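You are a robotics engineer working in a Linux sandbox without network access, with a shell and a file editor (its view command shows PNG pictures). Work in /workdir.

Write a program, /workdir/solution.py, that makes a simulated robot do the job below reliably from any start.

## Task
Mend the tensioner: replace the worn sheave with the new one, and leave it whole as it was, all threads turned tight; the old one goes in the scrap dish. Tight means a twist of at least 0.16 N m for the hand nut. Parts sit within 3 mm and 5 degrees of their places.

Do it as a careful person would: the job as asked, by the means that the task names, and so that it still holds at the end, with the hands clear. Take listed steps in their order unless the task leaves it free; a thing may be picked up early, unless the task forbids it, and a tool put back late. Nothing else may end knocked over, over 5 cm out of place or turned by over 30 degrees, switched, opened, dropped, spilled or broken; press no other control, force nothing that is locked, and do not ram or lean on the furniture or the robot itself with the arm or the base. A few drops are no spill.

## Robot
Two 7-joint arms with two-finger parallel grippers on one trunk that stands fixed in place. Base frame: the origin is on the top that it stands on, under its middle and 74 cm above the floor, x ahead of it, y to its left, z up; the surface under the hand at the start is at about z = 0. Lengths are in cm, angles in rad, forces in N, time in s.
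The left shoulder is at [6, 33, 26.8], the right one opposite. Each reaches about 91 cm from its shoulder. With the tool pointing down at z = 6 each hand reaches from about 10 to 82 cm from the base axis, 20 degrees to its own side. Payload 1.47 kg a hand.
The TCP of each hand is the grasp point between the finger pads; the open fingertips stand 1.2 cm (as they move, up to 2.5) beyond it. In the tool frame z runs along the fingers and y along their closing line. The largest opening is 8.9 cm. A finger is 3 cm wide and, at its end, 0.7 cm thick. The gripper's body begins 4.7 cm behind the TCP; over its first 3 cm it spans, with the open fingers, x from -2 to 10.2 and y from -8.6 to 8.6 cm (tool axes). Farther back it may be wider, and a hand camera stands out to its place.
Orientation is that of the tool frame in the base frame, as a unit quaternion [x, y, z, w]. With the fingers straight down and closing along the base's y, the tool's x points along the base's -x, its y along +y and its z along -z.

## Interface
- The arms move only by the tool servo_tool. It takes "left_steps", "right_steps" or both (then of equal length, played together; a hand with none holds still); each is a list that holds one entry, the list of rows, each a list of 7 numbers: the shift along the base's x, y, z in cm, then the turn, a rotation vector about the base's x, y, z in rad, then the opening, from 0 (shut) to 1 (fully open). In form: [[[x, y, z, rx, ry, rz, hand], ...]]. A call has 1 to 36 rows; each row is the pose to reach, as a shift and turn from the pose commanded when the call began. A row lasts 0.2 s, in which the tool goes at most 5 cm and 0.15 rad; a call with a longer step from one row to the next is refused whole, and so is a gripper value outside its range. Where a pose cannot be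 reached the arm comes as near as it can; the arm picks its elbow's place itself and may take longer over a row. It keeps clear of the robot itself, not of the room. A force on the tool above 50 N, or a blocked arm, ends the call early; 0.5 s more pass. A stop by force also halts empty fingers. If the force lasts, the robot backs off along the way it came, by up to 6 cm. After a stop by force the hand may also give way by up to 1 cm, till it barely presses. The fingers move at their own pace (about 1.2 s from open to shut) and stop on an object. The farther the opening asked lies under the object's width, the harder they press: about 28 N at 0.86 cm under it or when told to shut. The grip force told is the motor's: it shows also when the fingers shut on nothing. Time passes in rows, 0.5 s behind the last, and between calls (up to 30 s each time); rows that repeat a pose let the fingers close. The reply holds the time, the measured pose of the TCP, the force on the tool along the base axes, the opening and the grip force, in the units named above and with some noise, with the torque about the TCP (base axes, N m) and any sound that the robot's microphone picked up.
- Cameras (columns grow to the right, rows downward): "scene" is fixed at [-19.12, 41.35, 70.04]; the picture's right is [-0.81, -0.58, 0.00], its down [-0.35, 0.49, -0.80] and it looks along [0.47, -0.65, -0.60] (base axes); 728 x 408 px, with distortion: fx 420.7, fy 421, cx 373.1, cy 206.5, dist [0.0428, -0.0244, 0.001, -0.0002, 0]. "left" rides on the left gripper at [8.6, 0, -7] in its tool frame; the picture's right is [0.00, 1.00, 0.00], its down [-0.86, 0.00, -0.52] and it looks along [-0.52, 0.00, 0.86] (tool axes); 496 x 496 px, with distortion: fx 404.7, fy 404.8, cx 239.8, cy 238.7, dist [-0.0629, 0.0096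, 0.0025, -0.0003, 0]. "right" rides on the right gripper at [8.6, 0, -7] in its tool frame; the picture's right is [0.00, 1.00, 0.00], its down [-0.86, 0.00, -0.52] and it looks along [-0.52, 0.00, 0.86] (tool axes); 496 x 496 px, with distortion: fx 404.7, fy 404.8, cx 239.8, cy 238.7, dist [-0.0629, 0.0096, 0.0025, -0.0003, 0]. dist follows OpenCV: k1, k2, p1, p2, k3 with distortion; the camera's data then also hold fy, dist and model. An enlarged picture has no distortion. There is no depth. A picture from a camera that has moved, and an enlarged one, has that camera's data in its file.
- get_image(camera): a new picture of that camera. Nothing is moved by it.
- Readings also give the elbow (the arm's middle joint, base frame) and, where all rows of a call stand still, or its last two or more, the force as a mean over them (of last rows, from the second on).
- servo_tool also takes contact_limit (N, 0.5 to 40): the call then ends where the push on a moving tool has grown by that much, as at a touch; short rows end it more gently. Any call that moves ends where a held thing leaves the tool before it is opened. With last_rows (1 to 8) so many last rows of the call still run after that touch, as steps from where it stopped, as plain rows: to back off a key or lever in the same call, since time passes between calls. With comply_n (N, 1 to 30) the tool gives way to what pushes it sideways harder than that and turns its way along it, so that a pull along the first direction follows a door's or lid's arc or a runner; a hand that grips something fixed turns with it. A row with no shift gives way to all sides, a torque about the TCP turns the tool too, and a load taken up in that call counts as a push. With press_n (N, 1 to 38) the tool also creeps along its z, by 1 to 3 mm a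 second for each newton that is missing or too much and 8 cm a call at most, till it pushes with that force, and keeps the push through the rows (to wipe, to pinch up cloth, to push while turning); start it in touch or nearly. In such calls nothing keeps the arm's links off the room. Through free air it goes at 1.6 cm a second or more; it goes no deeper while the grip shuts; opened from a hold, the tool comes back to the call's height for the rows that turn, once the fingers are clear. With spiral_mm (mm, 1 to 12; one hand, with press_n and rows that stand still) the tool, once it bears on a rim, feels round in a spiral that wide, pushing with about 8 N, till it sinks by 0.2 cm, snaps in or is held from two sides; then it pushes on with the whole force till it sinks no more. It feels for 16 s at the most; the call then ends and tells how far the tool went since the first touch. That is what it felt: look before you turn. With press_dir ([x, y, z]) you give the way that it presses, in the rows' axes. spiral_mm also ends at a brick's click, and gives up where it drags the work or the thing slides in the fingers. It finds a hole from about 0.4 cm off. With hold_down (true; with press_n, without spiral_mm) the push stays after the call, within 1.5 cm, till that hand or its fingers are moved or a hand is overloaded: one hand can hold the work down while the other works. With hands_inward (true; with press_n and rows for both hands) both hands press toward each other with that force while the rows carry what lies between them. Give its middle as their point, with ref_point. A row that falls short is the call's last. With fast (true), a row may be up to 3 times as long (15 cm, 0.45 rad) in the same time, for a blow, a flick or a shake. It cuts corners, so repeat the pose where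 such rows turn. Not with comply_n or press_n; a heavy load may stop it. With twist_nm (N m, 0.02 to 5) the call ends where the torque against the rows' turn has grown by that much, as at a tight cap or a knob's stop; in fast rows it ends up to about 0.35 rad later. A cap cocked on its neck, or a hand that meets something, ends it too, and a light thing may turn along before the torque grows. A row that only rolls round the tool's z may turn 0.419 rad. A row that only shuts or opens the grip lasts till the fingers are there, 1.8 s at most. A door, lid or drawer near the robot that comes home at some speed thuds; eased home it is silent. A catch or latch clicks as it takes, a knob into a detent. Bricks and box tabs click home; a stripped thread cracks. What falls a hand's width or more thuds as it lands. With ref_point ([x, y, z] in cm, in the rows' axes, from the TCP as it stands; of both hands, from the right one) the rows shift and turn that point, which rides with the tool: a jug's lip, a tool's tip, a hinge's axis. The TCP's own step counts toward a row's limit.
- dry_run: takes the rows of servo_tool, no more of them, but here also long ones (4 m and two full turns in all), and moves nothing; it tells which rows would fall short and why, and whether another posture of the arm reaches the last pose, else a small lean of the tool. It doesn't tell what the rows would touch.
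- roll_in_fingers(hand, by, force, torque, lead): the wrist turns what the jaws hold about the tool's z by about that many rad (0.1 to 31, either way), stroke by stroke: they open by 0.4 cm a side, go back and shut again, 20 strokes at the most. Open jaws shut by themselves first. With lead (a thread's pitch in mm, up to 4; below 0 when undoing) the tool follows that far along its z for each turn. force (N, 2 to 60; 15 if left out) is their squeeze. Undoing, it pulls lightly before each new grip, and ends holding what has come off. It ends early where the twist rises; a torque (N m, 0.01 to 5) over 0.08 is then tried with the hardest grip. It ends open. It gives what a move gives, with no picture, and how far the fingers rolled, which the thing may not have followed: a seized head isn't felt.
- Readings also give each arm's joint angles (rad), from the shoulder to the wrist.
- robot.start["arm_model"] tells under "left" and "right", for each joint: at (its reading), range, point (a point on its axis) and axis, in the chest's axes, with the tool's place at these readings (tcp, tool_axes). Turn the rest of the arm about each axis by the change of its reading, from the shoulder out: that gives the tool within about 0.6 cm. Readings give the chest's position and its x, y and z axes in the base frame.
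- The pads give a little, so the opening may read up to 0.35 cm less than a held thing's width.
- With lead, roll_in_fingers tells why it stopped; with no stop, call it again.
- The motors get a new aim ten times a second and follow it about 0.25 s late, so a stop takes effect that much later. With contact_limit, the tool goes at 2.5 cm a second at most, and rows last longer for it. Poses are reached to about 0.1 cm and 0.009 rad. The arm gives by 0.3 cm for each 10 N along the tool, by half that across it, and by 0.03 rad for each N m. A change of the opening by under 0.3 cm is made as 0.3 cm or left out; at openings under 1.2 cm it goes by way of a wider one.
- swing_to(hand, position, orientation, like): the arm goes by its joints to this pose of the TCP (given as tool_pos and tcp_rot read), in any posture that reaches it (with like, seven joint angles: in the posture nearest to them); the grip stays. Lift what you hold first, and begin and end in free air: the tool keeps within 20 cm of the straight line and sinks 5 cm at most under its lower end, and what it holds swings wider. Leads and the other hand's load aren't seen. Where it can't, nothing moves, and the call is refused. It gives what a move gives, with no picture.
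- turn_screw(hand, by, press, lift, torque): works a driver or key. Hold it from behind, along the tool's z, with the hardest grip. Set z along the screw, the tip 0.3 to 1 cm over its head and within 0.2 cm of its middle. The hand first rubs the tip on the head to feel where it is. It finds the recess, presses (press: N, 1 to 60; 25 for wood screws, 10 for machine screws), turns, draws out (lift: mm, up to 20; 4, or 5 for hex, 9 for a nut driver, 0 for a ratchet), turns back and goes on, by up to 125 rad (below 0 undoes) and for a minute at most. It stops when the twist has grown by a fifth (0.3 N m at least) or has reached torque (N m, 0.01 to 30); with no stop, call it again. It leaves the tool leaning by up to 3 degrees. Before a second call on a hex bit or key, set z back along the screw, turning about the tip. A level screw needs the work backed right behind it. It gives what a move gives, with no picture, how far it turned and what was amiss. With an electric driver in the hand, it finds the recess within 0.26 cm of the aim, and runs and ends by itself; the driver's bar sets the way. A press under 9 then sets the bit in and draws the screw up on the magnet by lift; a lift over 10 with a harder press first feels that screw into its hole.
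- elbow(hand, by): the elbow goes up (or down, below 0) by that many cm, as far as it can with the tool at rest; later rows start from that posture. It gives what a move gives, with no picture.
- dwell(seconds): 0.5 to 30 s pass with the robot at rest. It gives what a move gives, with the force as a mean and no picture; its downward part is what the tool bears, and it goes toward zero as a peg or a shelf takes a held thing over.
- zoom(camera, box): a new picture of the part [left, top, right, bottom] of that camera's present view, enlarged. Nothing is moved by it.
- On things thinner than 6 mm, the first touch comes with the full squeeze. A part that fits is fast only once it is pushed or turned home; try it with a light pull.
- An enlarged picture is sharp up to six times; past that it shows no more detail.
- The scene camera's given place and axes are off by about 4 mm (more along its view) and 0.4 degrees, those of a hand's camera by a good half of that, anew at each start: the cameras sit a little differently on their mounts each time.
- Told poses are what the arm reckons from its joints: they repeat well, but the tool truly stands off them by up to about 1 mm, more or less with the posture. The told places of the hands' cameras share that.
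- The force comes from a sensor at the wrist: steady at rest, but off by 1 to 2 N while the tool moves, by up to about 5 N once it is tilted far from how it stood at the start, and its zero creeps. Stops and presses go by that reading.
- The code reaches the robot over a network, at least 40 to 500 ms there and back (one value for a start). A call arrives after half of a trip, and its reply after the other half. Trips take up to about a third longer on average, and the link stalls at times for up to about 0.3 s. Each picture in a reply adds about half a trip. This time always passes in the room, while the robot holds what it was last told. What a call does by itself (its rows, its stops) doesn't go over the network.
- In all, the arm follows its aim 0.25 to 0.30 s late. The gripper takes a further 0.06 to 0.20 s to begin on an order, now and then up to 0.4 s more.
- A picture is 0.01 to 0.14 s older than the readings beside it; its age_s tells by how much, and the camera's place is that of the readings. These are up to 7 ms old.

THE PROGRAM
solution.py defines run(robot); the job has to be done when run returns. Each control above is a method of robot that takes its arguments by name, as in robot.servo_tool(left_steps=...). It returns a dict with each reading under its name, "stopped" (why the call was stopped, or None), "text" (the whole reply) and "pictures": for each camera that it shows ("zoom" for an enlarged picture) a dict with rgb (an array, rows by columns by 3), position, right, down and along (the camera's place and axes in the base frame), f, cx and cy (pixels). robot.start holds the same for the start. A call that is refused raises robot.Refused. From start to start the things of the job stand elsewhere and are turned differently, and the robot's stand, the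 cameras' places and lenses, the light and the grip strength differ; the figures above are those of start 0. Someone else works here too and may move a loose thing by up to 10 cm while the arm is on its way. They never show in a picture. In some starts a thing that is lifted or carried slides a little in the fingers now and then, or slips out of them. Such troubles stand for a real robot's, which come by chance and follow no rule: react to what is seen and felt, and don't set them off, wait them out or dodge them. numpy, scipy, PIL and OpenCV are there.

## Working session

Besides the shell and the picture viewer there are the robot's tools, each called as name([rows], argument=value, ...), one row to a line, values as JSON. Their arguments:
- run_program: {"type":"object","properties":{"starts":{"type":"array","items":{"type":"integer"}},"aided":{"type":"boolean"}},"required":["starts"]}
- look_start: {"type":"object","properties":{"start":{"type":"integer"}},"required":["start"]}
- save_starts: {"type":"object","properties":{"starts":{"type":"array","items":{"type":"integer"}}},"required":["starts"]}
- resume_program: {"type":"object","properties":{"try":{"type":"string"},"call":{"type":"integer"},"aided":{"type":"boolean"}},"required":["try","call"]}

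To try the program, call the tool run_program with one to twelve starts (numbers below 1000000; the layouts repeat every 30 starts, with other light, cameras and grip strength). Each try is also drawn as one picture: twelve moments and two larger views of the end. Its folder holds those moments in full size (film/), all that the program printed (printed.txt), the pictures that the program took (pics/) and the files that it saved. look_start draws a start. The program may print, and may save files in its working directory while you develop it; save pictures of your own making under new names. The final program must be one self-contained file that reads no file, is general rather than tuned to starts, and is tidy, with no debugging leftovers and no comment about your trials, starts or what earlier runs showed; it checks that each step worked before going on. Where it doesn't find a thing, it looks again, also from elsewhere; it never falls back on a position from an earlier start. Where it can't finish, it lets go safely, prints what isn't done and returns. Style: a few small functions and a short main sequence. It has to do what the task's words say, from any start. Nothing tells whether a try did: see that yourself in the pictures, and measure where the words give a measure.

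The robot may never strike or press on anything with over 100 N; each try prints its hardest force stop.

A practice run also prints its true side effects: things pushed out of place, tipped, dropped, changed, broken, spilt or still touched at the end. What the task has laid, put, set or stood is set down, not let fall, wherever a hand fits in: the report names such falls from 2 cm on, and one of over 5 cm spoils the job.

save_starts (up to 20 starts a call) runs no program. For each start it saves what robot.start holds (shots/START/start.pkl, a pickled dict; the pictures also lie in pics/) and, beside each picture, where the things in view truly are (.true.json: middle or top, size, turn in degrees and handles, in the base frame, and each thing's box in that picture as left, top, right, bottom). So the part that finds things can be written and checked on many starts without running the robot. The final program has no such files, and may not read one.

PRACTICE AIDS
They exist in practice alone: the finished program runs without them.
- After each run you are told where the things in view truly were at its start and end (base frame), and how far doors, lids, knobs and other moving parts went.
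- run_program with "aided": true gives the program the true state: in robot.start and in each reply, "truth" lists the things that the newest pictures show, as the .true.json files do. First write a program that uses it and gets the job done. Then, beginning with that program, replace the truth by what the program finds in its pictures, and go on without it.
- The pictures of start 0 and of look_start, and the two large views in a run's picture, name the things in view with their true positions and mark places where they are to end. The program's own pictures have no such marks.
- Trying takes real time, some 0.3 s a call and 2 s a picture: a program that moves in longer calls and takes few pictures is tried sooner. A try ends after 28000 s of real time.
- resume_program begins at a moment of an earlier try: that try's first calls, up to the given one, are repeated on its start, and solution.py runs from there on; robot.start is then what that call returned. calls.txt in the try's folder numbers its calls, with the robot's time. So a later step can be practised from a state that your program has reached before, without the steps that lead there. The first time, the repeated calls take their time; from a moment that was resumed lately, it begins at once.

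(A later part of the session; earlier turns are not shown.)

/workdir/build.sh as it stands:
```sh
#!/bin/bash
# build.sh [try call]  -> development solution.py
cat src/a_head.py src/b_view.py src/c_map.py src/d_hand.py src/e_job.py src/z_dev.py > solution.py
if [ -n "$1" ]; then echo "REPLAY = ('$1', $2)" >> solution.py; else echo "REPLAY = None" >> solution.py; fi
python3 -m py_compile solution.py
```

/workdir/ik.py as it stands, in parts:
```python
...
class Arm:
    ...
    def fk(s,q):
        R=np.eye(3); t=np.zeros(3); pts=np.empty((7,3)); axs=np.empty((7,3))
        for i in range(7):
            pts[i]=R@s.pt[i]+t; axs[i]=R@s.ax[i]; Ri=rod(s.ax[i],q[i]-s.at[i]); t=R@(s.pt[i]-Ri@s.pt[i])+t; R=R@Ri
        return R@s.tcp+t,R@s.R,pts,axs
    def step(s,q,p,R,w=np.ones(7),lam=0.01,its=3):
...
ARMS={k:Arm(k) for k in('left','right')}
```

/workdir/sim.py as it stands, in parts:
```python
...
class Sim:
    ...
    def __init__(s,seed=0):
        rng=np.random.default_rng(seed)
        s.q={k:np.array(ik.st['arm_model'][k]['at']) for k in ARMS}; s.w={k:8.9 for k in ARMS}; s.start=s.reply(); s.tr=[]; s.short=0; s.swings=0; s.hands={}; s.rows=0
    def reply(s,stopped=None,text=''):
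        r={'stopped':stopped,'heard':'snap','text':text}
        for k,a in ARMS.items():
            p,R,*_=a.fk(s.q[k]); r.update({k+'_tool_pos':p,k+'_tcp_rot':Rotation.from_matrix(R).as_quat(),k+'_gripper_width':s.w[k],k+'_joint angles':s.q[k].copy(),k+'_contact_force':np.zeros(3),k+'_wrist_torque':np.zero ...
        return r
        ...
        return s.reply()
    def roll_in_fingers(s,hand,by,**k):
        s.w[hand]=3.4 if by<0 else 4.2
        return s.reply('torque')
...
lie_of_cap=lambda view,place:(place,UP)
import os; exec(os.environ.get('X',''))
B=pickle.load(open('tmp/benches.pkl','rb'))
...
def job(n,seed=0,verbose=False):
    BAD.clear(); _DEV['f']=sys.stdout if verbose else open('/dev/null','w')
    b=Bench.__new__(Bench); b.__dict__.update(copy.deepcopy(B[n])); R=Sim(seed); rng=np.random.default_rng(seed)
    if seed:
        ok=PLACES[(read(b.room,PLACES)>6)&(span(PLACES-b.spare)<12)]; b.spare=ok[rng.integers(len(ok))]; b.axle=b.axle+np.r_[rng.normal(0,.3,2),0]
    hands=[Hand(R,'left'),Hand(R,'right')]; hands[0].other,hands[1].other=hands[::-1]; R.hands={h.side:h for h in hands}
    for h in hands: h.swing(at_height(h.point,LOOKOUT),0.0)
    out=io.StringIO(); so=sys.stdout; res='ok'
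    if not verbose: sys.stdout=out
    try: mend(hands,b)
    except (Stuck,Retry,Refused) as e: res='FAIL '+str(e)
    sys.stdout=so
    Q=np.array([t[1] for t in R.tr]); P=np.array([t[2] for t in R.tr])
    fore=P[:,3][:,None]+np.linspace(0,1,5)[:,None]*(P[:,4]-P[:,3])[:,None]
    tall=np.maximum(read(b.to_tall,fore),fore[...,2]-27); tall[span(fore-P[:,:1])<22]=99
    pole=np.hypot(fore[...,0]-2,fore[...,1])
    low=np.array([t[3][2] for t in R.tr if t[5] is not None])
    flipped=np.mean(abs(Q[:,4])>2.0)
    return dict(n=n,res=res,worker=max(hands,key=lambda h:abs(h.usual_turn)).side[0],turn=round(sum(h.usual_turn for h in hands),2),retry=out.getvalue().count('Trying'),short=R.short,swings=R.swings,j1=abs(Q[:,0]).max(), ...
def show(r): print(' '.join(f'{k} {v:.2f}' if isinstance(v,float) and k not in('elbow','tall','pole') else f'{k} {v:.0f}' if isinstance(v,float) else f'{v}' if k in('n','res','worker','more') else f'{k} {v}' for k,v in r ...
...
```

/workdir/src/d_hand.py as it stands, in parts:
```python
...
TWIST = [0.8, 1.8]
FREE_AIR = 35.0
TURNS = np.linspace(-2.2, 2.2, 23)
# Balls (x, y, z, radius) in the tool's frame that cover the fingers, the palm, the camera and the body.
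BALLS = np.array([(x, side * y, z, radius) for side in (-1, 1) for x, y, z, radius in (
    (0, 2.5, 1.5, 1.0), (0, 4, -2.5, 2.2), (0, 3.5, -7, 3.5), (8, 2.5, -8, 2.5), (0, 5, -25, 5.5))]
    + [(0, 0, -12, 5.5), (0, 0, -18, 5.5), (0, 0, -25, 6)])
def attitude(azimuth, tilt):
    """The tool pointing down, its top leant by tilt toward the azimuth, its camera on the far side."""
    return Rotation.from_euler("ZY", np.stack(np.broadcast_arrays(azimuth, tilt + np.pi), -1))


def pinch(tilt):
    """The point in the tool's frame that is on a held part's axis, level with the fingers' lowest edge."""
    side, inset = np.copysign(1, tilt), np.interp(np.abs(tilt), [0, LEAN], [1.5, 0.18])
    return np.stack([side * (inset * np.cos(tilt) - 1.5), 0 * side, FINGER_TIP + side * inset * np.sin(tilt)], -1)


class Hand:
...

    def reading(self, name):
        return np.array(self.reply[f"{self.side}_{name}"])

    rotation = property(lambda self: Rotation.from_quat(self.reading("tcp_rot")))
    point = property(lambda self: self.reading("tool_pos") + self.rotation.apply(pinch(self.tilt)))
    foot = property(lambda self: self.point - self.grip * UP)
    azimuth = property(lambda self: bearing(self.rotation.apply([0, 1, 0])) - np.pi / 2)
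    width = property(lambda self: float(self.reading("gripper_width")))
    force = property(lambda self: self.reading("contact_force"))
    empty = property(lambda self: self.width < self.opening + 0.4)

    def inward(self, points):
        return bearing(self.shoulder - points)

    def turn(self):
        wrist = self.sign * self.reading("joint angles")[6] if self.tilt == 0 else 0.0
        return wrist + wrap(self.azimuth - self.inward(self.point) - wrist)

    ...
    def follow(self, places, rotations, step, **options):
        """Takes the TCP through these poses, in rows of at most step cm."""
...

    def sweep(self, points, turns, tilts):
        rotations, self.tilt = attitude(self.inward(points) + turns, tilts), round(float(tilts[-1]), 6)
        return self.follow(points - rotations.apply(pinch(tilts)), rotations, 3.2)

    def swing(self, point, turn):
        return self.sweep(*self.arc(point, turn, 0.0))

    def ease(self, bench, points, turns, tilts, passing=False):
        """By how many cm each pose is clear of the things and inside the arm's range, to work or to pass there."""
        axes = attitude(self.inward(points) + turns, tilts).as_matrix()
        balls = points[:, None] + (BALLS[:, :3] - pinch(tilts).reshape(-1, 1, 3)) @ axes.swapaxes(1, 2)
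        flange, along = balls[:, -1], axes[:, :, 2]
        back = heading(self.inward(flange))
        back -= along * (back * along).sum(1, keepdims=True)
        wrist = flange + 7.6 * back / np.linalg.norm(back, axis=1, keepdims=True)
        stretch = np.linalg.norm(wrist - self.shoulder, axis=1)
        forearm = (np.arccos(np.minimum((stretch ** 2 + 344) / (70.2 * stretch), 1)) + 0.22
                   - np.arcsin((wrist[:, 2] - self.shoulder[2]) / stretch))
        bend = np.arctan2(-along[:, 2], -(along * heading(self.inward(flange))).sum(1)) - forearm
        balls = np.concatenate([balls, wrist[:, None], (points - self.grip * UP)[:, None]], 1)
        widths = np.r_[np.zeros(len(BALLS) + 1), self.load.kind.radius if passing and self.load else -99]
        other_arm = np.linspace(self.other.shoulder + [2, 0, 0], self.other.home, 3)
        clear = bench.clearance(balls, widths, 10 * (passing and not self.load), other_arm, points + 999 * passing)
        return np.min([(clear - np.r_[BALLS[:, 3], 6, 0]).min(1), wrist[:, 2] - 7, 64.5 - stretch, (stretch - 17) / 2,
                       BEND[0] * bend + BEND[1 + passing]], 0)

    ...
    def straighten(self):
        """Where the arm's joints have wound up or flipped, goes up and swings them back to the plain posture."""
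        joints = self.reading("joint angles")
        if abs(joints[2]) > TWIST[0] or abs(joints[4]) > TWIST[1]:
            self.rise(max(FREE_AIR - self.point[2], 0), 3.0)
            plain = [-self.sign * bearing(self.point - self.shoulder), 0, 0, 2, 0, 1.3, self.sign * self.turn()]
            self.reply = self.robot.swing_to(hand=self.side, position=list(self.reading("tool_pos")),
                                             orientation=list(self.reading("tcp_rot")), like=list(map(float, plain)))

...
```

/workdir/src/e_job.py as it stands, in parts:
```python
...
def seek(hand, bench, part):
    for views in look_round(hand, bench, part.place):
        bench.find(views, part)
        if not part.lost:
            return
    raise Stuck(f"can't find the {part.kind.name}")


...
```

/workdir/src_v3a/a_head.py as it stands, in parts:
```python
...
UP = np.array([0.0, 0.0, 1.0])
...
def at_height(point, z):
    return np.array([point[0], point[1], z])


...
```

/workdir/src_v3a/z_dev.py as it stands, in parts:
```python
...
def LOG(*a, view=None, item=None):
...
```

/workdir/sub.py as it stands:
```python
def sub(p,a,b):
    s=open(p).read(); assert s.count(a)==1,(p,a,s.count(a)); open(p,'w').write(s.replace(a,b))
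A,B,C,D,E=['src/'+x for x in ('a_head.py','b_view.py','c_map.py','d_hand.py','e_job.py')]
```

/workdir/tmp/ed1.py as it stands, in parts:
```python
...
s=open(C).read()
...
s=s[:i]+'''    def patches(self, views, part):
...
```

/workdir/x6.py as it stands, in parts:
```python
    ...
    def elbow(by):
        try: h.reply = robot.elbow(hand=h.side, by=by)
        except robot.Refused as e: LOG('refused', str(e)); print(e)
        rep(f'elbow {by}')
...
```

```bash
cd /workdir && cat runs/029_start20/log.txt
```

```text
[0 0s 0r] start [31.93  3.44 38.13] -2.29 [ 0.68 -0.26  0.14  1.8   0.03  1.6  -2.32] [ 3.6 34.  56.5] None
[1 6s 9r] swing [50.95 33.02 35.04] -0.0 [ 0.12 -0.09 -0.11  1.71 -0.01  1.51  0.  ] [ 8.71 33.3  56.39] None
[2]   >> left hand out of reach, approached as far as the arm can: row 1
[2 8s 12r] elbow 10 [50.93 32.99 35.03] -0.0 [ 0.12 -0.09 -0.11  1.72 -0.01  1.51  0.  ] [ 8.71 33.3  56.39] None
[3 12s 18r] sweep [61.06 33.   32.04] -1.49 [-0.03  0.29 -0.3   1.43  0.68  1.59 -1.85] [19.28 34.9  53.41] None
[4]   >> left hand out of reach, approached as far as the arm can: row 1
[4 13s 21r] elbow 30 [61.03 33.02 31.99] -1.49 [-0.03  0.29 -0.3   1.43  0.68  1.59 -1.85] [19.2  34.89 53.42] None
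[5 19s 30r] sweep [55.66 17.64 31.98] 1.5 [-0.04  0.23  0.72  1.57 -0.74  1.61  1.93] [16.49 30.02 54.49] None
[6]   >> left hand out of reach, approached as far as the arm can: row 1
[6 20s 33r] elbow 30 [55.66 17.63 31.98] 1.49 [-0.04  0.23  0.72  1.57 -0.74  1.61  1.93] [16.49 30.02 54.49] None
[7]   >> left hand out of reach, approached as far as the arm can: row 1
[7 21s 35r] elbow 30 [55.66 17.64 31.98] 1.49 [-0.04  0.23  0.72  1.57 -0.74  1.61  1.93] [16.49 30.02 54.49] None
[8 23s 38r] elbow -8 [55.74 17.66 31.96] 1.5 [-0.45  0.83  1.71  1.5  -1.34  2.13  2.18] [27.28 37.51 47.11] None
[9 27s 43r] plain [55.7  17.68 31.94] 1.5 [ 0.83  0.19 -0.28  1.58 -0.56  1.51  1.81] [14.1  26.31 54.7 ] None
[10 31s 50r] swing [39.45 43.27 34.97] 2.01 [ 0.44 -0.52 -0.53  2.02 -0.26  1.57  2.27] [-2.4  39.91 54.5 ] None
[11 34s 55r] roll [39.44 43.33 35.06] -2.3 [ 1.49 -1.19 -0.79  1.92 -0.85  2.08 -1.38] [ 7.5  59.   41.21] None
[13 43s 70r] swing [46.1  45.43 34.94] 2.0 [ 0.67 -0.29 -0.81  1.82 -0.22  1.53  2.19] [ 4.41 39.01 55.91] None
[15 54s 88r] swing [37.49 42.6  34.94] 2.01 [ 0.39 -0.57 -0.47  2.07 -0.25  1.59  2.28] [-4.2  39.81 53.9 ] None
[16 57s 94r] roll [37.48 42.69 35.  ] -2.3 [ 1.48 -1.24 -0.74  1.97 -0.83  2.12 -1.33] [ 7.19 59.59 40.  ] None
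[18 66s 109r] swing [46.14 45.38 35.  ] 1.99 [ 0.69 -0.3  -0.83  1.81 -0.23  1.54  2.19] [ 4.5  39.31 55.89] None
[20 77s 126r] swing [37.55 42.73 34.89] 2.01 [ 0.4  -0.58 -0.48  2.07 -0.26  1.59  2.29] [-4.2  39.99 53.92] None
[21 80s 132r] roll [37.54 42.72 34.86] -2.3 [ 1.49 -1.24 -0.74  1.97 -0.84  2.12 -1.32] [ 7.41 59.7  39.9 ] None
[23 89s 149r] swing [46.12 45.46 35.06] 2.0 [ 0.7  -0.3  -0.83  1.81 -0.23  1.54  2.2 ] [ 4.48 39.41 55.81] None
[25 100s 169r] swing [37.51 42.71 34.95] 2.01 [ 0.41 -0.58 -0.49  2.08 -0.26  1.59  2.29] [-4.3  40.21 53.82] None
[26]   >> left hand out of reach, approached as far as the arm can: row 1
[26 102s 171r] elbow 30 [37.53 42.73 34.97] 2.0 [ 0.23 -0.54 -0.38  2.08 -0.19  1.57  2.21] [-4.09 37.41 54.49] None
[27 103s 174r] plain [37.54 42.75 34.96] 2.0 [-0.31 -0.49  0.01  2.08  0.01  1.54  2.  ] [-2.71 30.1  55.1 ] None
[28]   >> left hand would fall short: row 1, 2 (row 1: the arm is stretched; short by 10.1 cm and 0.0 rad; no clear posture reaches the last pose from here)
[29 106s 179r] far swing [48.7   4.57 32.92] 0.49 [ 0.66 -0.29  0.05  2.2  -0.48  0.76  0.89] [ 3.1  34.88 56.4 ] None
```

```bash
cd /workdir && ls runs/028_start63 | head -20; cat runs/028_start63/printed.txt | head -20; cat > tmp/ed.py <<'EOF'
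from sub import *
sub(D,'''    def sweep(self, points, turns, tilts):
        rotations, self.tilt = attitude(self.inward(points) + turns, tilts), round(float(tilts[-1]), 6)
        return self.follow(points - rotations.apply(pinch(tilts)), rotations, 3.2)
''','''    def sweep(self, points, turns, tilts):
        """Takes the pinch point through these poses. A turning wrist drags the elbow down, so that is raised again."""
        rotations, self.tilt = attitude(self.inward(points) + turns, tilts), round(float(tilts[-1]), 6)
        places = points - rotations.apply(pinch(tilts))
        for piece in np.array_split(np.arange(len(points)), 1 + int(np.ptp(turns))):
            if abs(np.sin(self.joints[1:3]).prod()) > SAG[0]:
                self.reply = self.robot.elbow(hand=self.side, by=30)
            stopped = self.follow(places[piece], rotations[piece], 3.2)
            if stopped:
                return stopped
''')
sub(D,'''    width = property(''','''    joints = property(lambda self: self.reading("joint angles"))
    width = property(''')
sub(D,'''self.sign * self.reading("joint angles")[6] if''','''self.sign * self.joints[6] if''')
sub(D,'''        joints = self.reading("joint angles")
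        if abs(joints[2]) > TWIST[0] or abs(joints[4]) > TWIST[1]:''','''        if abs(self.joints[2]) > TWIST[0] or abs(self.joints[4]) > TWIST[1]:''')
sub(D,'FREE_AIR = 35.0','FREE_AIR = 35.0\nSAG = [0.35]')
sub(D,'''        balls = np.concatenate([balls, wrist[:, None], (points - self.grip * UP)[:, None]], 1)
        widths = np.r_[np.zeros(len(BALLS) + 1), self''','''        arm = wrist[:, None] + [[0], [0.2], [0.4]] * (at_height(self.shoulder, 75) - wrist[:, None])
        balls = np.concatenate([balls, arm, (points - self.grip * UP)[:, None]], 1)
        widths = np.r_[np.zeros(len(BALLS) + 3), self''')
sub(D,'np.r_[BALLS[:, 3], 6, 0]','np.r_[BALLS[:, 3], 6, 6, 6, 0]')
sub('sim.py','''    def roll_in_fingers(s''','''    def elbow(s,hand,by):
        a=ARMS[hand]; q=s.q[hand]; p,R,pts,axs=a.fk(q); s.elbows+=1
        for _ in range(60):
            p0,R0,pts,axs=a.fk(q); J=np.vstack([np.cross(axs,(p0-pts)/100).T,0.3*axs.T]); n=np.linalg.svd(J)[2][-1]
            c=[a.step(np.clip(q+sg*0.1*n,*a.rng.T),p,R) for sg in(-1,1)]; z=[a.fk(x)[2][3,2] for x in c]
            if max(z)<pts[3,2]+0.25: break
            q=c[int(np.argmax(z))]
        LOG('ELBOW',hand,s.q[hand],q); s.q[hand]=q
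        return s.reply()
    def roll_in_fingers(s''')
sub('sim.py','s.swings=0;','s.swings=0; s.elbows=0;')
sub('sim.py','swings=R.swings,','swings=R.swings,elbows=R.elbows,')
EOF
PYTHONPATH=. python3 tmp/ed.py && ./build.sh && export OMP_NUM_THREADS=1 && time N=3 X='BEND[:]=[10,6,2];TWIST[:]=[0.8,1.8]' python3 sim.py
```

```text
calls.txt
film
film.png
fits.png
log.txt
pics
printed.txt
solution.py
tape.pkl
Trying again: the sheave slipped out of the fingers.
Trying again: the right hand fell short.
Trying again: the right hand fell short.
Trying again: the right hand fell short.
Trying again: the right hand fell short.
Trying again: the right hand fell short.
Trying again: the right hand fell short.
Trying again: the right hand fell short.
Trying again: the right hand fell short.
Trying again: the right hand fell short.
Not done, the tensioner isn't mended: the sheave can't be brought to its place.multiprocessing.pool.RemoteTraceback: 
"""
Traceback (most recent call last):
  File "/workdir/sim.py", line 80, in job
    try: mend(hands,b)
         ~~~~^^^^^^^^^
  File "<string>", line 1111, in mend
  File "<string>", line 1076, in carry
  File "<string>", line 631, in seek
  File "<string>", line 627, in look_round
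  File "<string>", line 580, in panorama
  File "<string>", line 560, in picture
AttributeError: 'Sim' object has no attribute 'zoom'
"""

The above exception was the direct cause of the following exception:

Traceback (most recent call last):
  File "/workdir/sim.py", line 97, in <module>
    for r in p.starmap(job,[(n,int(a[0]) if a else 0) for n in B if not a[1:] or str(n) in a[1:]]): show(r)
             ~~~~~~~~~^^^^^^^^^^^^^^^^^^^^^^^^^^^^^^^^^^^^^^^^^^^^^^^^^^^^^^^^^^^^^^^^^^^^^^^^^^^^
AttributeError: 'Sim' object has no attribute 'zoom'

real	0m52.813s
user	1m36.951s
sys	0m1.875s
```

```bash
cd /workdir && cat > tmp/ed.py <<'EOF'
from sub import *
sub('sim.py','''import os; exec''','''def seek(hand,bench,part): part.lost=False
import os; exec''')
EOF
PYTHONPATH=. python3 tmp/ed.py; export OMP_NUM_THREADS=1 && time N=3 X='BEND[:]=[10,6,2];TWIST[:]=[0.8,1.8]' python3 sim.py
```

```text
0 ok l turn 0.41 retry 2 short 2 swings 7 elbows 2 j1 2.97 j3 2.28 j5 2.17 j6 -0.32 j7 2.86 flip 0.01 elbow 47 tall 10 pole 6 high 54 rows 2611 bad 4 
     l -      [ 28. -15.   9.] 0.4 0.62 -> [ 17. -12.   3.] -0.2 0.62 q [-0.9 -0.3  2.   2.5 -0.5 -0.   1. ] -> [ 2.8 -0.2 -1.5  2.8 -0.  -0.2 -0.3] short=1.0
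     l -      [ 16. -11.  35.] -0.2 0.62 -> [ 17. -12.   3.] -0.2 0.62 q [ 1.4 -0.5 -0.1  2.3  0.2  0.7 -0.3] -> [ 2.9 -0.2 -1.6  2.8  0.1 -0.2 -0.4] pole=7.6 short=1.0
     l -      [ 17. -12.  35.] -0.2 0.62 -> [ 17. -12.   3.] -0.2 0.62 q [ 1.4 -0.5 -0.1  2.3  0.2  0.7 -0.3] -> [ 2.7  0.5 -1.2  2.5  2.   0.5 -1.9] pole=6.8 jmax=3.0
1 ok l turn 0.45 retry 0 short 0 swings 2 elbows 5 j1 2.38 j3 1.26 j5 2.05 j6 -0.04 j7 2.82 flip 0.00 elbow 25 tall 2 pole 5 high 99 rows 2523 bad 5 
     l sheave [ 28. -15.  17.] 0.5 0.62 -> [ 15. -15.   4.] -0.3 0.62 q [ 0.7 -0.   0.4  2.4 -0.8  0.4  1.2] -> [ 1.5  0.2 -0.   2.4  1.8  0.2 -2.1] pole=7.8
     l -      [ 15. -15.   4.] -0.3 0.62 -> [ 28. -15.   9.] 0.5 0.62 q [ 1.5  0.2 -0.   2.4  1.9  0.2 -2.1] -> [ 0.6  0.2  0.5  2.3 -1.3  0.3  1.7] pole=7.9
     r sheave [ 28. -31.   1.] 1.8 0.62 -> [ 28. -50.   5.] -1.6 0.62 q [ 0.8 -0.3 -1.3  2.8  0.3  0.8 -2.5] -> [-0.9 -0.2  0.6  2.7 -0.6  0.9  2.5] elbow=24.7 tall=2.1 pole=5.3
2 ok r turn -1.54 retry 0 short 0 swings 2 elbows 6 j1 2.34 j3 1.67 j5 1.28 j6 0.33 j7 2.96 flip 0.00 elbow 34 tall 7 pole 13 high 59 rows 2439 bad 0 
3 ok r turn 1.03 retry 0 short 0 swings 1 elbows 1 j1 1.17 j3 2.01 j5 1.54 j6 0.42 j7 2.66 flip 0.00 elbow 48 tall 12 pole 12 high 0 rows 2217 bad 0 
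5 ok l turn -0.44 retry 0 short 0 swings 0 elbows 0 j1 1.08 j3 0.52 j5 1.87 j6 0.02 j7 2.45 flip 0.00 elbow 43 tall 13 pole 23 high 0 rows 2094 bad 0 
6 ok r turn -2.04 retry 0 short 0 swings 2 elbows 4 j1 1.81 j3 1.43 j5 1.69 j6 0.42 j7 2.88 flip 0.00 elbow 43 tall 11 pole 9 high 52 rows 2504 bad 0 
7 ok r turn -1.49 retry 0 short 0 swings 3 elbows 9 j1 3.05 j3 2.20 j5 1.58 j6 -0.02 j7 2.61 flip 0.00 elbow 30 tall 3 pole 10 high 30 rows 2396 bad 2 
     r sheave [ 28. -20.  17.] -1.5 0.62 -> [ 29. -55.   5.] 1.4 0.62 q [ 0.5 -0.7  0.5  2.7 -0.3  1.2  2. ] -> [ 0.2 -0.6 -1.5  2.8 -0.   0.6 -1.8] tall=3.1
     r -      [ 28. -20.  10.] -1.5 0.62 -> [25. 13.  4.] 0.6 0.62 q [ 0.8 -0.4  0.2  2.8 -0.6  1.1  2.3] -> [ 3.  -0.6 -2.1  2.5 -0.7 -0.  -0.3] jmax=3.0
8 ok r turn -1.48 retry 0 short 0 swings 1 elbows 14 j1 2.28 j3 1.32 j5 1.50 j6 0.03 j7 2.68 flip 0.00 elbow 24 tall 1 pole 11 high 77 rows 2361 bad 2 
     r sheave [ 23. -15.  17.] -1.5 0.62 -> [ 24. -50.   5.] 1.8 0.62 q [ 0.7 -0.8  0.6  2.8 -0.2  1.2  1.9] -> [-0.6 -0.2 -0.6  2.8  0.5  1.  -2.5] elbow=24.2 tall=4.8
     r sheave [16.  0.  1.] 2.2 0.62 -> [ 23. -15.  18.] -1.5 0.62 q [ 0.5  0.4  0.5  2.3  0.3  1.  -2.6] -> [ 0.6 -0.8  0.7  2.8 -0.2  1.2  1.8] elbow=28.2 tall=1.2
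9 ok l turn -0.46 retry 0 short 0 swings 0 elbows 0 j1 1.08 j3 0.52 j5 1.88 j6 0.12 j7 2.52 flip 0.00 elbow 34 tall 14 pole 23 high 0 rows 2103 bad 0 
10 ok r turn -1.51 retry 0 short 0 swings 2 elbows 6 j1 2.99 j3 2.04 j5 1.66 j6 -0.25 j7 2.71 flip 0.00 elbow 44 tall 11 pole 16 high 30 rows 2414 bad 0 
11 ok l turn 0.16 retry 0 short 0 swings 3 elbows 7 j1 2.37 j3 2.47 j5 2.19 j6 -0.46 j7 2.76 flip 0.01 elbow 43 tall 14 pole 7 high 92 rows 2625 bad 3 
     l sheave [23. -5. 17.] 0.2 0.62 -> [  9. -12.   4.] -0.6 0.62 q [ 0.8 -0.5  0.5  2.8  0.3  0.2  0. ] -> [ 2.3  0.2 -0.9  2.5  1.6  0.5 -2.1] pole=7.9
     l -      [  9. -12.   4.] -0.6 0.62 -> [23. -5. 12.] 0.2 0.62 q [ 2.3  0.2 -0.9  2.5  1.6  0.5 -2.1] -> [ 0.7 -0.3  0.6  2.9  0.3 -0.1  0.1] pole=8.1
     l -      [23. -5. 12.] 0.2 0.62 -> [  9. -12.   4.] -1.8 0.62 q [ 0.8 -0.3  0.2  2.8 -0.9 -0.   1. ] -> [ 2.   0.6 -0.9  2.   1.   1.4 -2.7] pole=8.0
12 ok r turn -1.73 retry 0 short 0 swings 0 elbows 5 j1 1.42 j3 0.80 j5 1.34 j6 0.43 j7 3.01 flip 0.00 elbow 31 tall 9 pole 13 high 0 rows 2323 bad 1 
     r spacer [ 23. -25.  16.] -1.7 0.62 -> [22. -9.  3.] -2.5 0.62 q [ 0.4 -0.8  0.5  2.8 -0.1  1.4  2.1] -> [ 0.7  0.2  0.4  2.4 -0.3  1.2  3. ] jmax=3.0
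13 ok l turn 0.50 retry 1 short 1 swings 4 elbows 2 j1 2.89 j3 2.26 j5 1.88 j6 -0.19 j7 2.63 flip 0.00 elbow 40 tall 8 pole 9 high 50 rows 2651 bad 1 
     l sheave [ 28. -10.  17.] 0.5 0.62 -> [ 15. -12.   4.] -0.3 0.62 q [ 0.7 -0.2  0.5  2.5 -0.7  0.3  1.2] -> [ 2.9 -0.3 -1.6  2.8  0.1 -0.2 -0.5] short=1.0
14 ok l turn 0.10 retry 0 short 0 swings 5 elbows 9 j1 2.80 j3 1.87 j5 2.16 j6 -0.40 j7 2.84 flip 0.01 elbow 20 tall 0 pole 4 high 31 rows 2509 bad 5 
     l spacer [23. -5. 16.] 0.1 0.62 -> [ 15. -16.   3.] -0.3 0.62 q [ 1.3 -0.4 -0.2  2.8 -0.6  0.1  0.6] -> [ 2.5  0.5 -1.1  2.4  1.9  0.5 -1.9] pole=4.9
     l -      [ 15. -16.   3.] -0.3 0.62 -> [23. -5.  8.] 0.1 0.62 q [ 2.5  0.5 -1.1  2.4  1.9  0.5 -1.9] -> [ 0.6 -0.1  0.7  2.9  0.1 -0.3  0.1] pole=5.7
     r sheave [ 25. -24.   1.] -2.2 0.62 -> [ 24. -41.   5.] 2.2 0.62 q [-0.3 -0.   1.1  2.7 -0.4  1.   2.8] -> [-0.6 -0.2 -0.2  2.8  0.3  1.1 -2.8] elbow=20.2 tall=0.0
15 ok l turn -0.42 retry 0 short 0 swings 0 elbows 0 j1 1.16 j3 0.86 j5 1.90 j6 -0.22 j7 2.45 flip 0.00 elbow 43 tall 14 pole 22 high 0 rows 2134 bad 0 
16 ok l turn 0.43 retry 1 short 2 swings 5 elbows 2 j1 3.04 j3 2.38 j5 1.90 j6 -0.49 j7 3.00 flip 0.00 elbow 37 tall 3 pole 10 high 137 rows 2825 bad 2 
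     l sheave [15. -7.  2.] -0.4 0.62 -> [ 26. -24.   4.] 0.0 0.62 q [ 3.  -0.7 -1.7  2.8  0.8 -0.5 -1.4] -> [ 2.8 -0.1 -1.5  2.6  0.1 -0.  -0.3] short=1.0
     r sheave [51. 31.  1.] -0.0 0.62 -> [ 29. -46.   5.] 1.6 0.62 q [ 0.7  1.1  0.3  1.3 -0.8  0.3  0.5] -> [-2.8  0.9  1.7  2.8 -0.5  0.9 -1.6] tall=3.1
17 ok l turn 0.46 retry 1 short 1 swings 4 elbows 4 j1 3.00 j3 2.59 j5 1.80 j6 -0.21 j7 2.71 flip 0.00 elbow 42 tall 13 pole 8 high 57 rows 2708 bad 1 
     l spacer [ 28. -15.  16.] 0.5 0.62 -> [ 15. -12.   3.] -0.3 0.62 q [ 0.7 -0.   0.4  2.4 -0.9  0.4  1.2] -> [ 3.  -0.4 -1.7  2.8  0.2 -0.2 -0.7] jmax=3.0 short=1.0
18 ok r turn -1.66 retry 0 short 1 swings 3 elbows 9 j1 3.05 j3 3.04 j5 2.65 j6 -1.65 j7 2.94 flip 0.03 elbow 27 tall 0 pole 8 high 44 rows 2485 bad 5 
     r sheave [ 23. -21.  17.] -1.7 0.62 -> [ 24. -56.   5.] 1.6 0.62 q [ 0.6 -0.8  0.5  2.8 -0.2  1.4  2. ] -> [-0.6 -0.1 -0.7  2.7  0.6  0.9 -2.4] elbow=26.6 tall=0.2
     r sheave [25.  1.  1.] 0.4 0.62 -> [ 23. -21.  18.] -1.7 0.62 q [-0.   0.2  1.1  2.6  2.3  0.1 -2.8] -> [-1.7  0.   2.9  2.4  2.7 -1.2 -0.6] pole=7.8 jmax=3.0 j5=2.7
     r -      [ 23. -21.   9.] -1.7 0.62 -> [46.  7.  3.] -0.8 0.62 q [-1.7 -0.2  3.   2.5  2.6 -1.  -0.4] -> [ 0.8  0.4  0.1  2.1 -1.2  0.5  1.9] jmax=3.0 j5=2.7 short=1.0
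19 ok l turn -0.43 retry 0 short 0 swings 0 elbows 0 j1 1.63 j3 1.49 j5 1.88 j6 -0.24 j7 2.46 flip 0.00 elbow 45 tall 14 pole 21 high 0 rows 2138 bad 0 
20 ok l turn 0.09 retry 0 short 0 swings 4 elbows 4 j1 2.52 j3 2.91 j5 1.99 j6 -0.39 j7 2.80 flip 0.00 elbow 46 tall 14 pole 9 high 16 rows 2601 bad 0 
21 ok l turn 0.13 retry 1 short 1 swings 6 elbows 11 j1 3.03 j3 2.91 j5 1.94 j6 -0.40 j7 2.94 flip 0.00 elbow 36 tall 6 pole 7 high 83 rows 2959 bad 8 
     l sheave [23. -5. 17.] 0.1 0.62 -> [ 18. -20.   4.] -0.3 0.62 q [ 1.2 -0.5 -0.   2.8 -0.4  0.2  0.5] -> [ 2.9 -0.2 -1.7  2.5 -0.2 -0.  -0.2] short=1.0
     l sheave [ 19. -17.  35.] -0.2 0.62 -> [  8. -12.   4.] -0.7 0.62 q [ 1.3 -0.3 -0.1  2.2  0.2  0.7 -0.4] -> [ 1.6  0.1 -0.1  2.5  1.5  0.4 -2.1] pole=7.3
     l -      [  7. -12.   4.] -0.7 0.62 -> [  8. -12.   4.] -1.6 0.62 q [ 1.6  0.1 -0.1  2.5  1.5  0.4 -2.1] -> [ 1.5  0.3 -0.3  2.2  0.8  1.  -2.4] pole=7.6
22 ok l turn -0.41 retry 0 short 0 swings 2 elbows 1 j1 1.16 j3 1.83 j5 2.11 j6 -0.30 j7 2.45 flip 0.01 elbow 45 tall 11 pole 23 high 0 rows 2141 bad 0 
23 ok l turn 0.07 retry 1 short 1 swings 9 elbows 2 j1 3.04 j3 3.05 j5 2.50 j6 -0.51 j7 2.56 flip 0.01 elbow 45 tall 8 pole 6 high 43 rows 2566 bad 7 
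     l spacer [ 23. -10.  16.] 0.1 0.62 -> [38. -6.  3.] 0.1 0.62 q [ 1.2 -0.3  0.   2.7 -0.2  0.1  0.3] -> [ 0.6  0.3  0.2  2.2 -2.4  0.   2.3] j5=2.4
     l -      [38. -6.  3.] 0.1 0.62 -> [ 23. -10.   8.] 0.1 0.62 q [ 0.6  0.3  0.2  2.2 -2.4  0.   2.3] -> [-0.3 -0.   1.6  2.8  0.2 -0.2 -0. ] j5=2.2
     l sheave [ 23. -10.  17.] 0.1 0.62 -> [ 22. -24.   4.] 0.1 0.62 q [ 0.4 -0.4  0.9  2.6  0.9  0.2 -0.6] -> [-1.6 -0.5  3.   2.1  1.5 -0.1 -1.3] pole=6.6 jmax=3.0
24 ok l turn 0.04 retry 1 short 1 swings 7 elbows 4 j1 3.05 j3 2.31 j5 1.85 j6 -0.39 j7 2.72 flip 0.00 elbow 35 tall 12 pole 6 high 39 rows 2755 bad 7 
     l spacer [ 23. -10.  16.] 0.0 0.62 -> [  8. -14.   3.] -0.8 0.62 q [ 1.2 -0.3 -0.1  2.7 -0.2  0.1  0.2] -> [ 3.1 -1.  -1.9  2.5 -1.3  0.3 -0.2] jmax=3.1
     l -      [  7. -13.   3.] -0.8 0.62 -> [ 23. -10.  11.] 0.0 0.62 q [ 3.  -1.2 -1.8  2.4 -1.5  0.5 -0.1] -> [ 0.9 -0.1  0.4  2.7  0.2 -0.1 -0.1] jmax=3.0
     l spacer [ 23. -10.  16.] 0.0 0.62 -> [10. -9.  3.] -0.8 0.62 q [ 1.  -0.3  0.2  2.7  0.1  0.1 -0. ] -> [ 3.  -0.5 -1.7  2.7  0.9  0.1 -1.8] jmax=3.0
25 ok l turn -0.42 retry 0 short 0 swings 0 elbows 0 j1 1.08 j3 0.59 j5 1.82 j6 0.14 j7 2.45 flip 0.00 elbow 45 tall 13 pole 23 high 0 rows 2125 bad 0 
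26 ok l turn 0.45 retry 1 short 1 swings 3 elbows 1 j1 2.97 j3 2.15 j5 2.07 j6 -0.12 j7 2.84 flip 0.01 elbow 44 tall 4 pole 7 high 93 rows 2632 bad 7 
     l spacer [ 28. -15.  16.] 0.4 0.62 -> [ 14. -14.   3.] -0.4 0.62 q [ 0.8 -0.   0.3  2.4 -0.9  0.3  1.2] -> [ 2.1  0.2 -0.6  2.4  1.9  0.3 -2.1] pole=6.7
     l -      [ 13. -13.   3.] -0.4 0.62 -> [ 28. -15.   8.] 0.4 0.62 q [ 2.1  0.2 -0.6  2.4  1.9  0.3 -2.1] -> [ 0.6  0.2  0.6  2.3 -1.4  0.3  1.7] pole=7.0
     r -      [ 11. -62.  42.] 0.0 0.0 -> [54. 18.  4.] -0.2 0.62 q [-1.  -0.6 -0.2  1.9 -0.1  1.8  0.2] -> [ 0.5  0.7  0.3  1.7 -1.2  0.3  1.1] tall=4.2
27 ok l turn 0.43 retry 1 short 1 swings 4 elbows 5 j1 3.05 j3 2.12 j5 1.65 j6 -0.23 j7 2.61 flip 0.00 elbow 36 tall 6 pole 10 high 99 rows 2626 bad 1 
     l sheave [ 28. -15.  17.] 0.4 0.62 -> [ 15. -12.   4.] -0.4 0.62 q [ 1.2 -0.  -0.1  2.4 -0.8  0.4  1.2] -> [ 3.1 -0.4 -1.8  2.7  0.3 -0.2 -0.9] jmax=3.1 short=1.0
28 ok r turn -2.04 retry 0 short 1 swings 2 elbows 7 j1 3.05 j3 2.19 j5 3.03 j6 -1.63 j7 2.90 flip 0.03 elbow 32 tall 11 pole 1 high 0 rows 2529 bad 5 
     r -      [ 24. -45.  16.] -2.0 0.62 -> [18.  9.  4.] 0.4 0.62 q [-0.3 -0.5  0.2  2.6 -0.3  1.5  2.5] -> [ 3.  -0.4 -1.9  2.8 -0.  -0.3 -0.6] jmax=3.0
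     r sheave [18.  9.  1.] 0.4 0.62 -> [ 23. -10.  18.] -2.0 0.62 q [ 3.1 -1.4 -1.6  2.6  1.1 -1.  -2.2] -> [ 1.9  0.4 -0.7  2.   2.9 -1.3 -0.8] pole=0.6 jmax=3.0 j5=2.9
     r -      [ 23. -10.   9.] -2.0 0.62 -> [ 10. -62.   3.] -1.6 0.62 q [ 1.9  0.5 -0.7  2.   3.  -1.1 -0.8] -> [ 0.3 -0.2 -1.3  2.7 -0.9  1.1  2.7] jmax=3.0 j5=3.0 short=1.0
29 ok r turn -1.66 retry 0 short 0 swings 4 elbows 9 j1 3.05 j3 2.56 j5 1.79 j6 0.14 j7 2.81 flip 0.00 elbow 13 tall 0 pole 10 high 20 rows 2456 bad 4 
     r sheave [23.  0.  1.] 1.0 0.62 -> [ 23. -25.  18.] -1.7 0.62 q [ 2.5 -0.6 -1.8  2.8  0.1  0.1 -1.6] -> [ 2.7  2.  -2.1  2.7  0.7  1.8  1. ] elbow=16.8 tall=0.0 jmax=3.0
     r -      [ 23. -25.   9.] -1.7 0.62 -> [43.  8.  3.] -0.4 0.62 q [ 2.9  2.1 -1.7  2.8  1.   1.8  1.1] -> [ 0.9  0.4 -0.2  2.2 -1.6  0.2  1.9] elbow=14.6 tall=0.0
     r sheave [  7. -66.   1.] -1.6 0.62 -> [ 23. -25.  18.] -1.7 0.62 q [ 0.6 -0.5 -1.8  2.5 -1.2  1.2  2.8] -> [ 3.   1.4 -2.1  2.8  0.4  1.5  1.4] jmax=3.0
real	0m54.307s
user	1m39.459s
sys	0m1.870s
```

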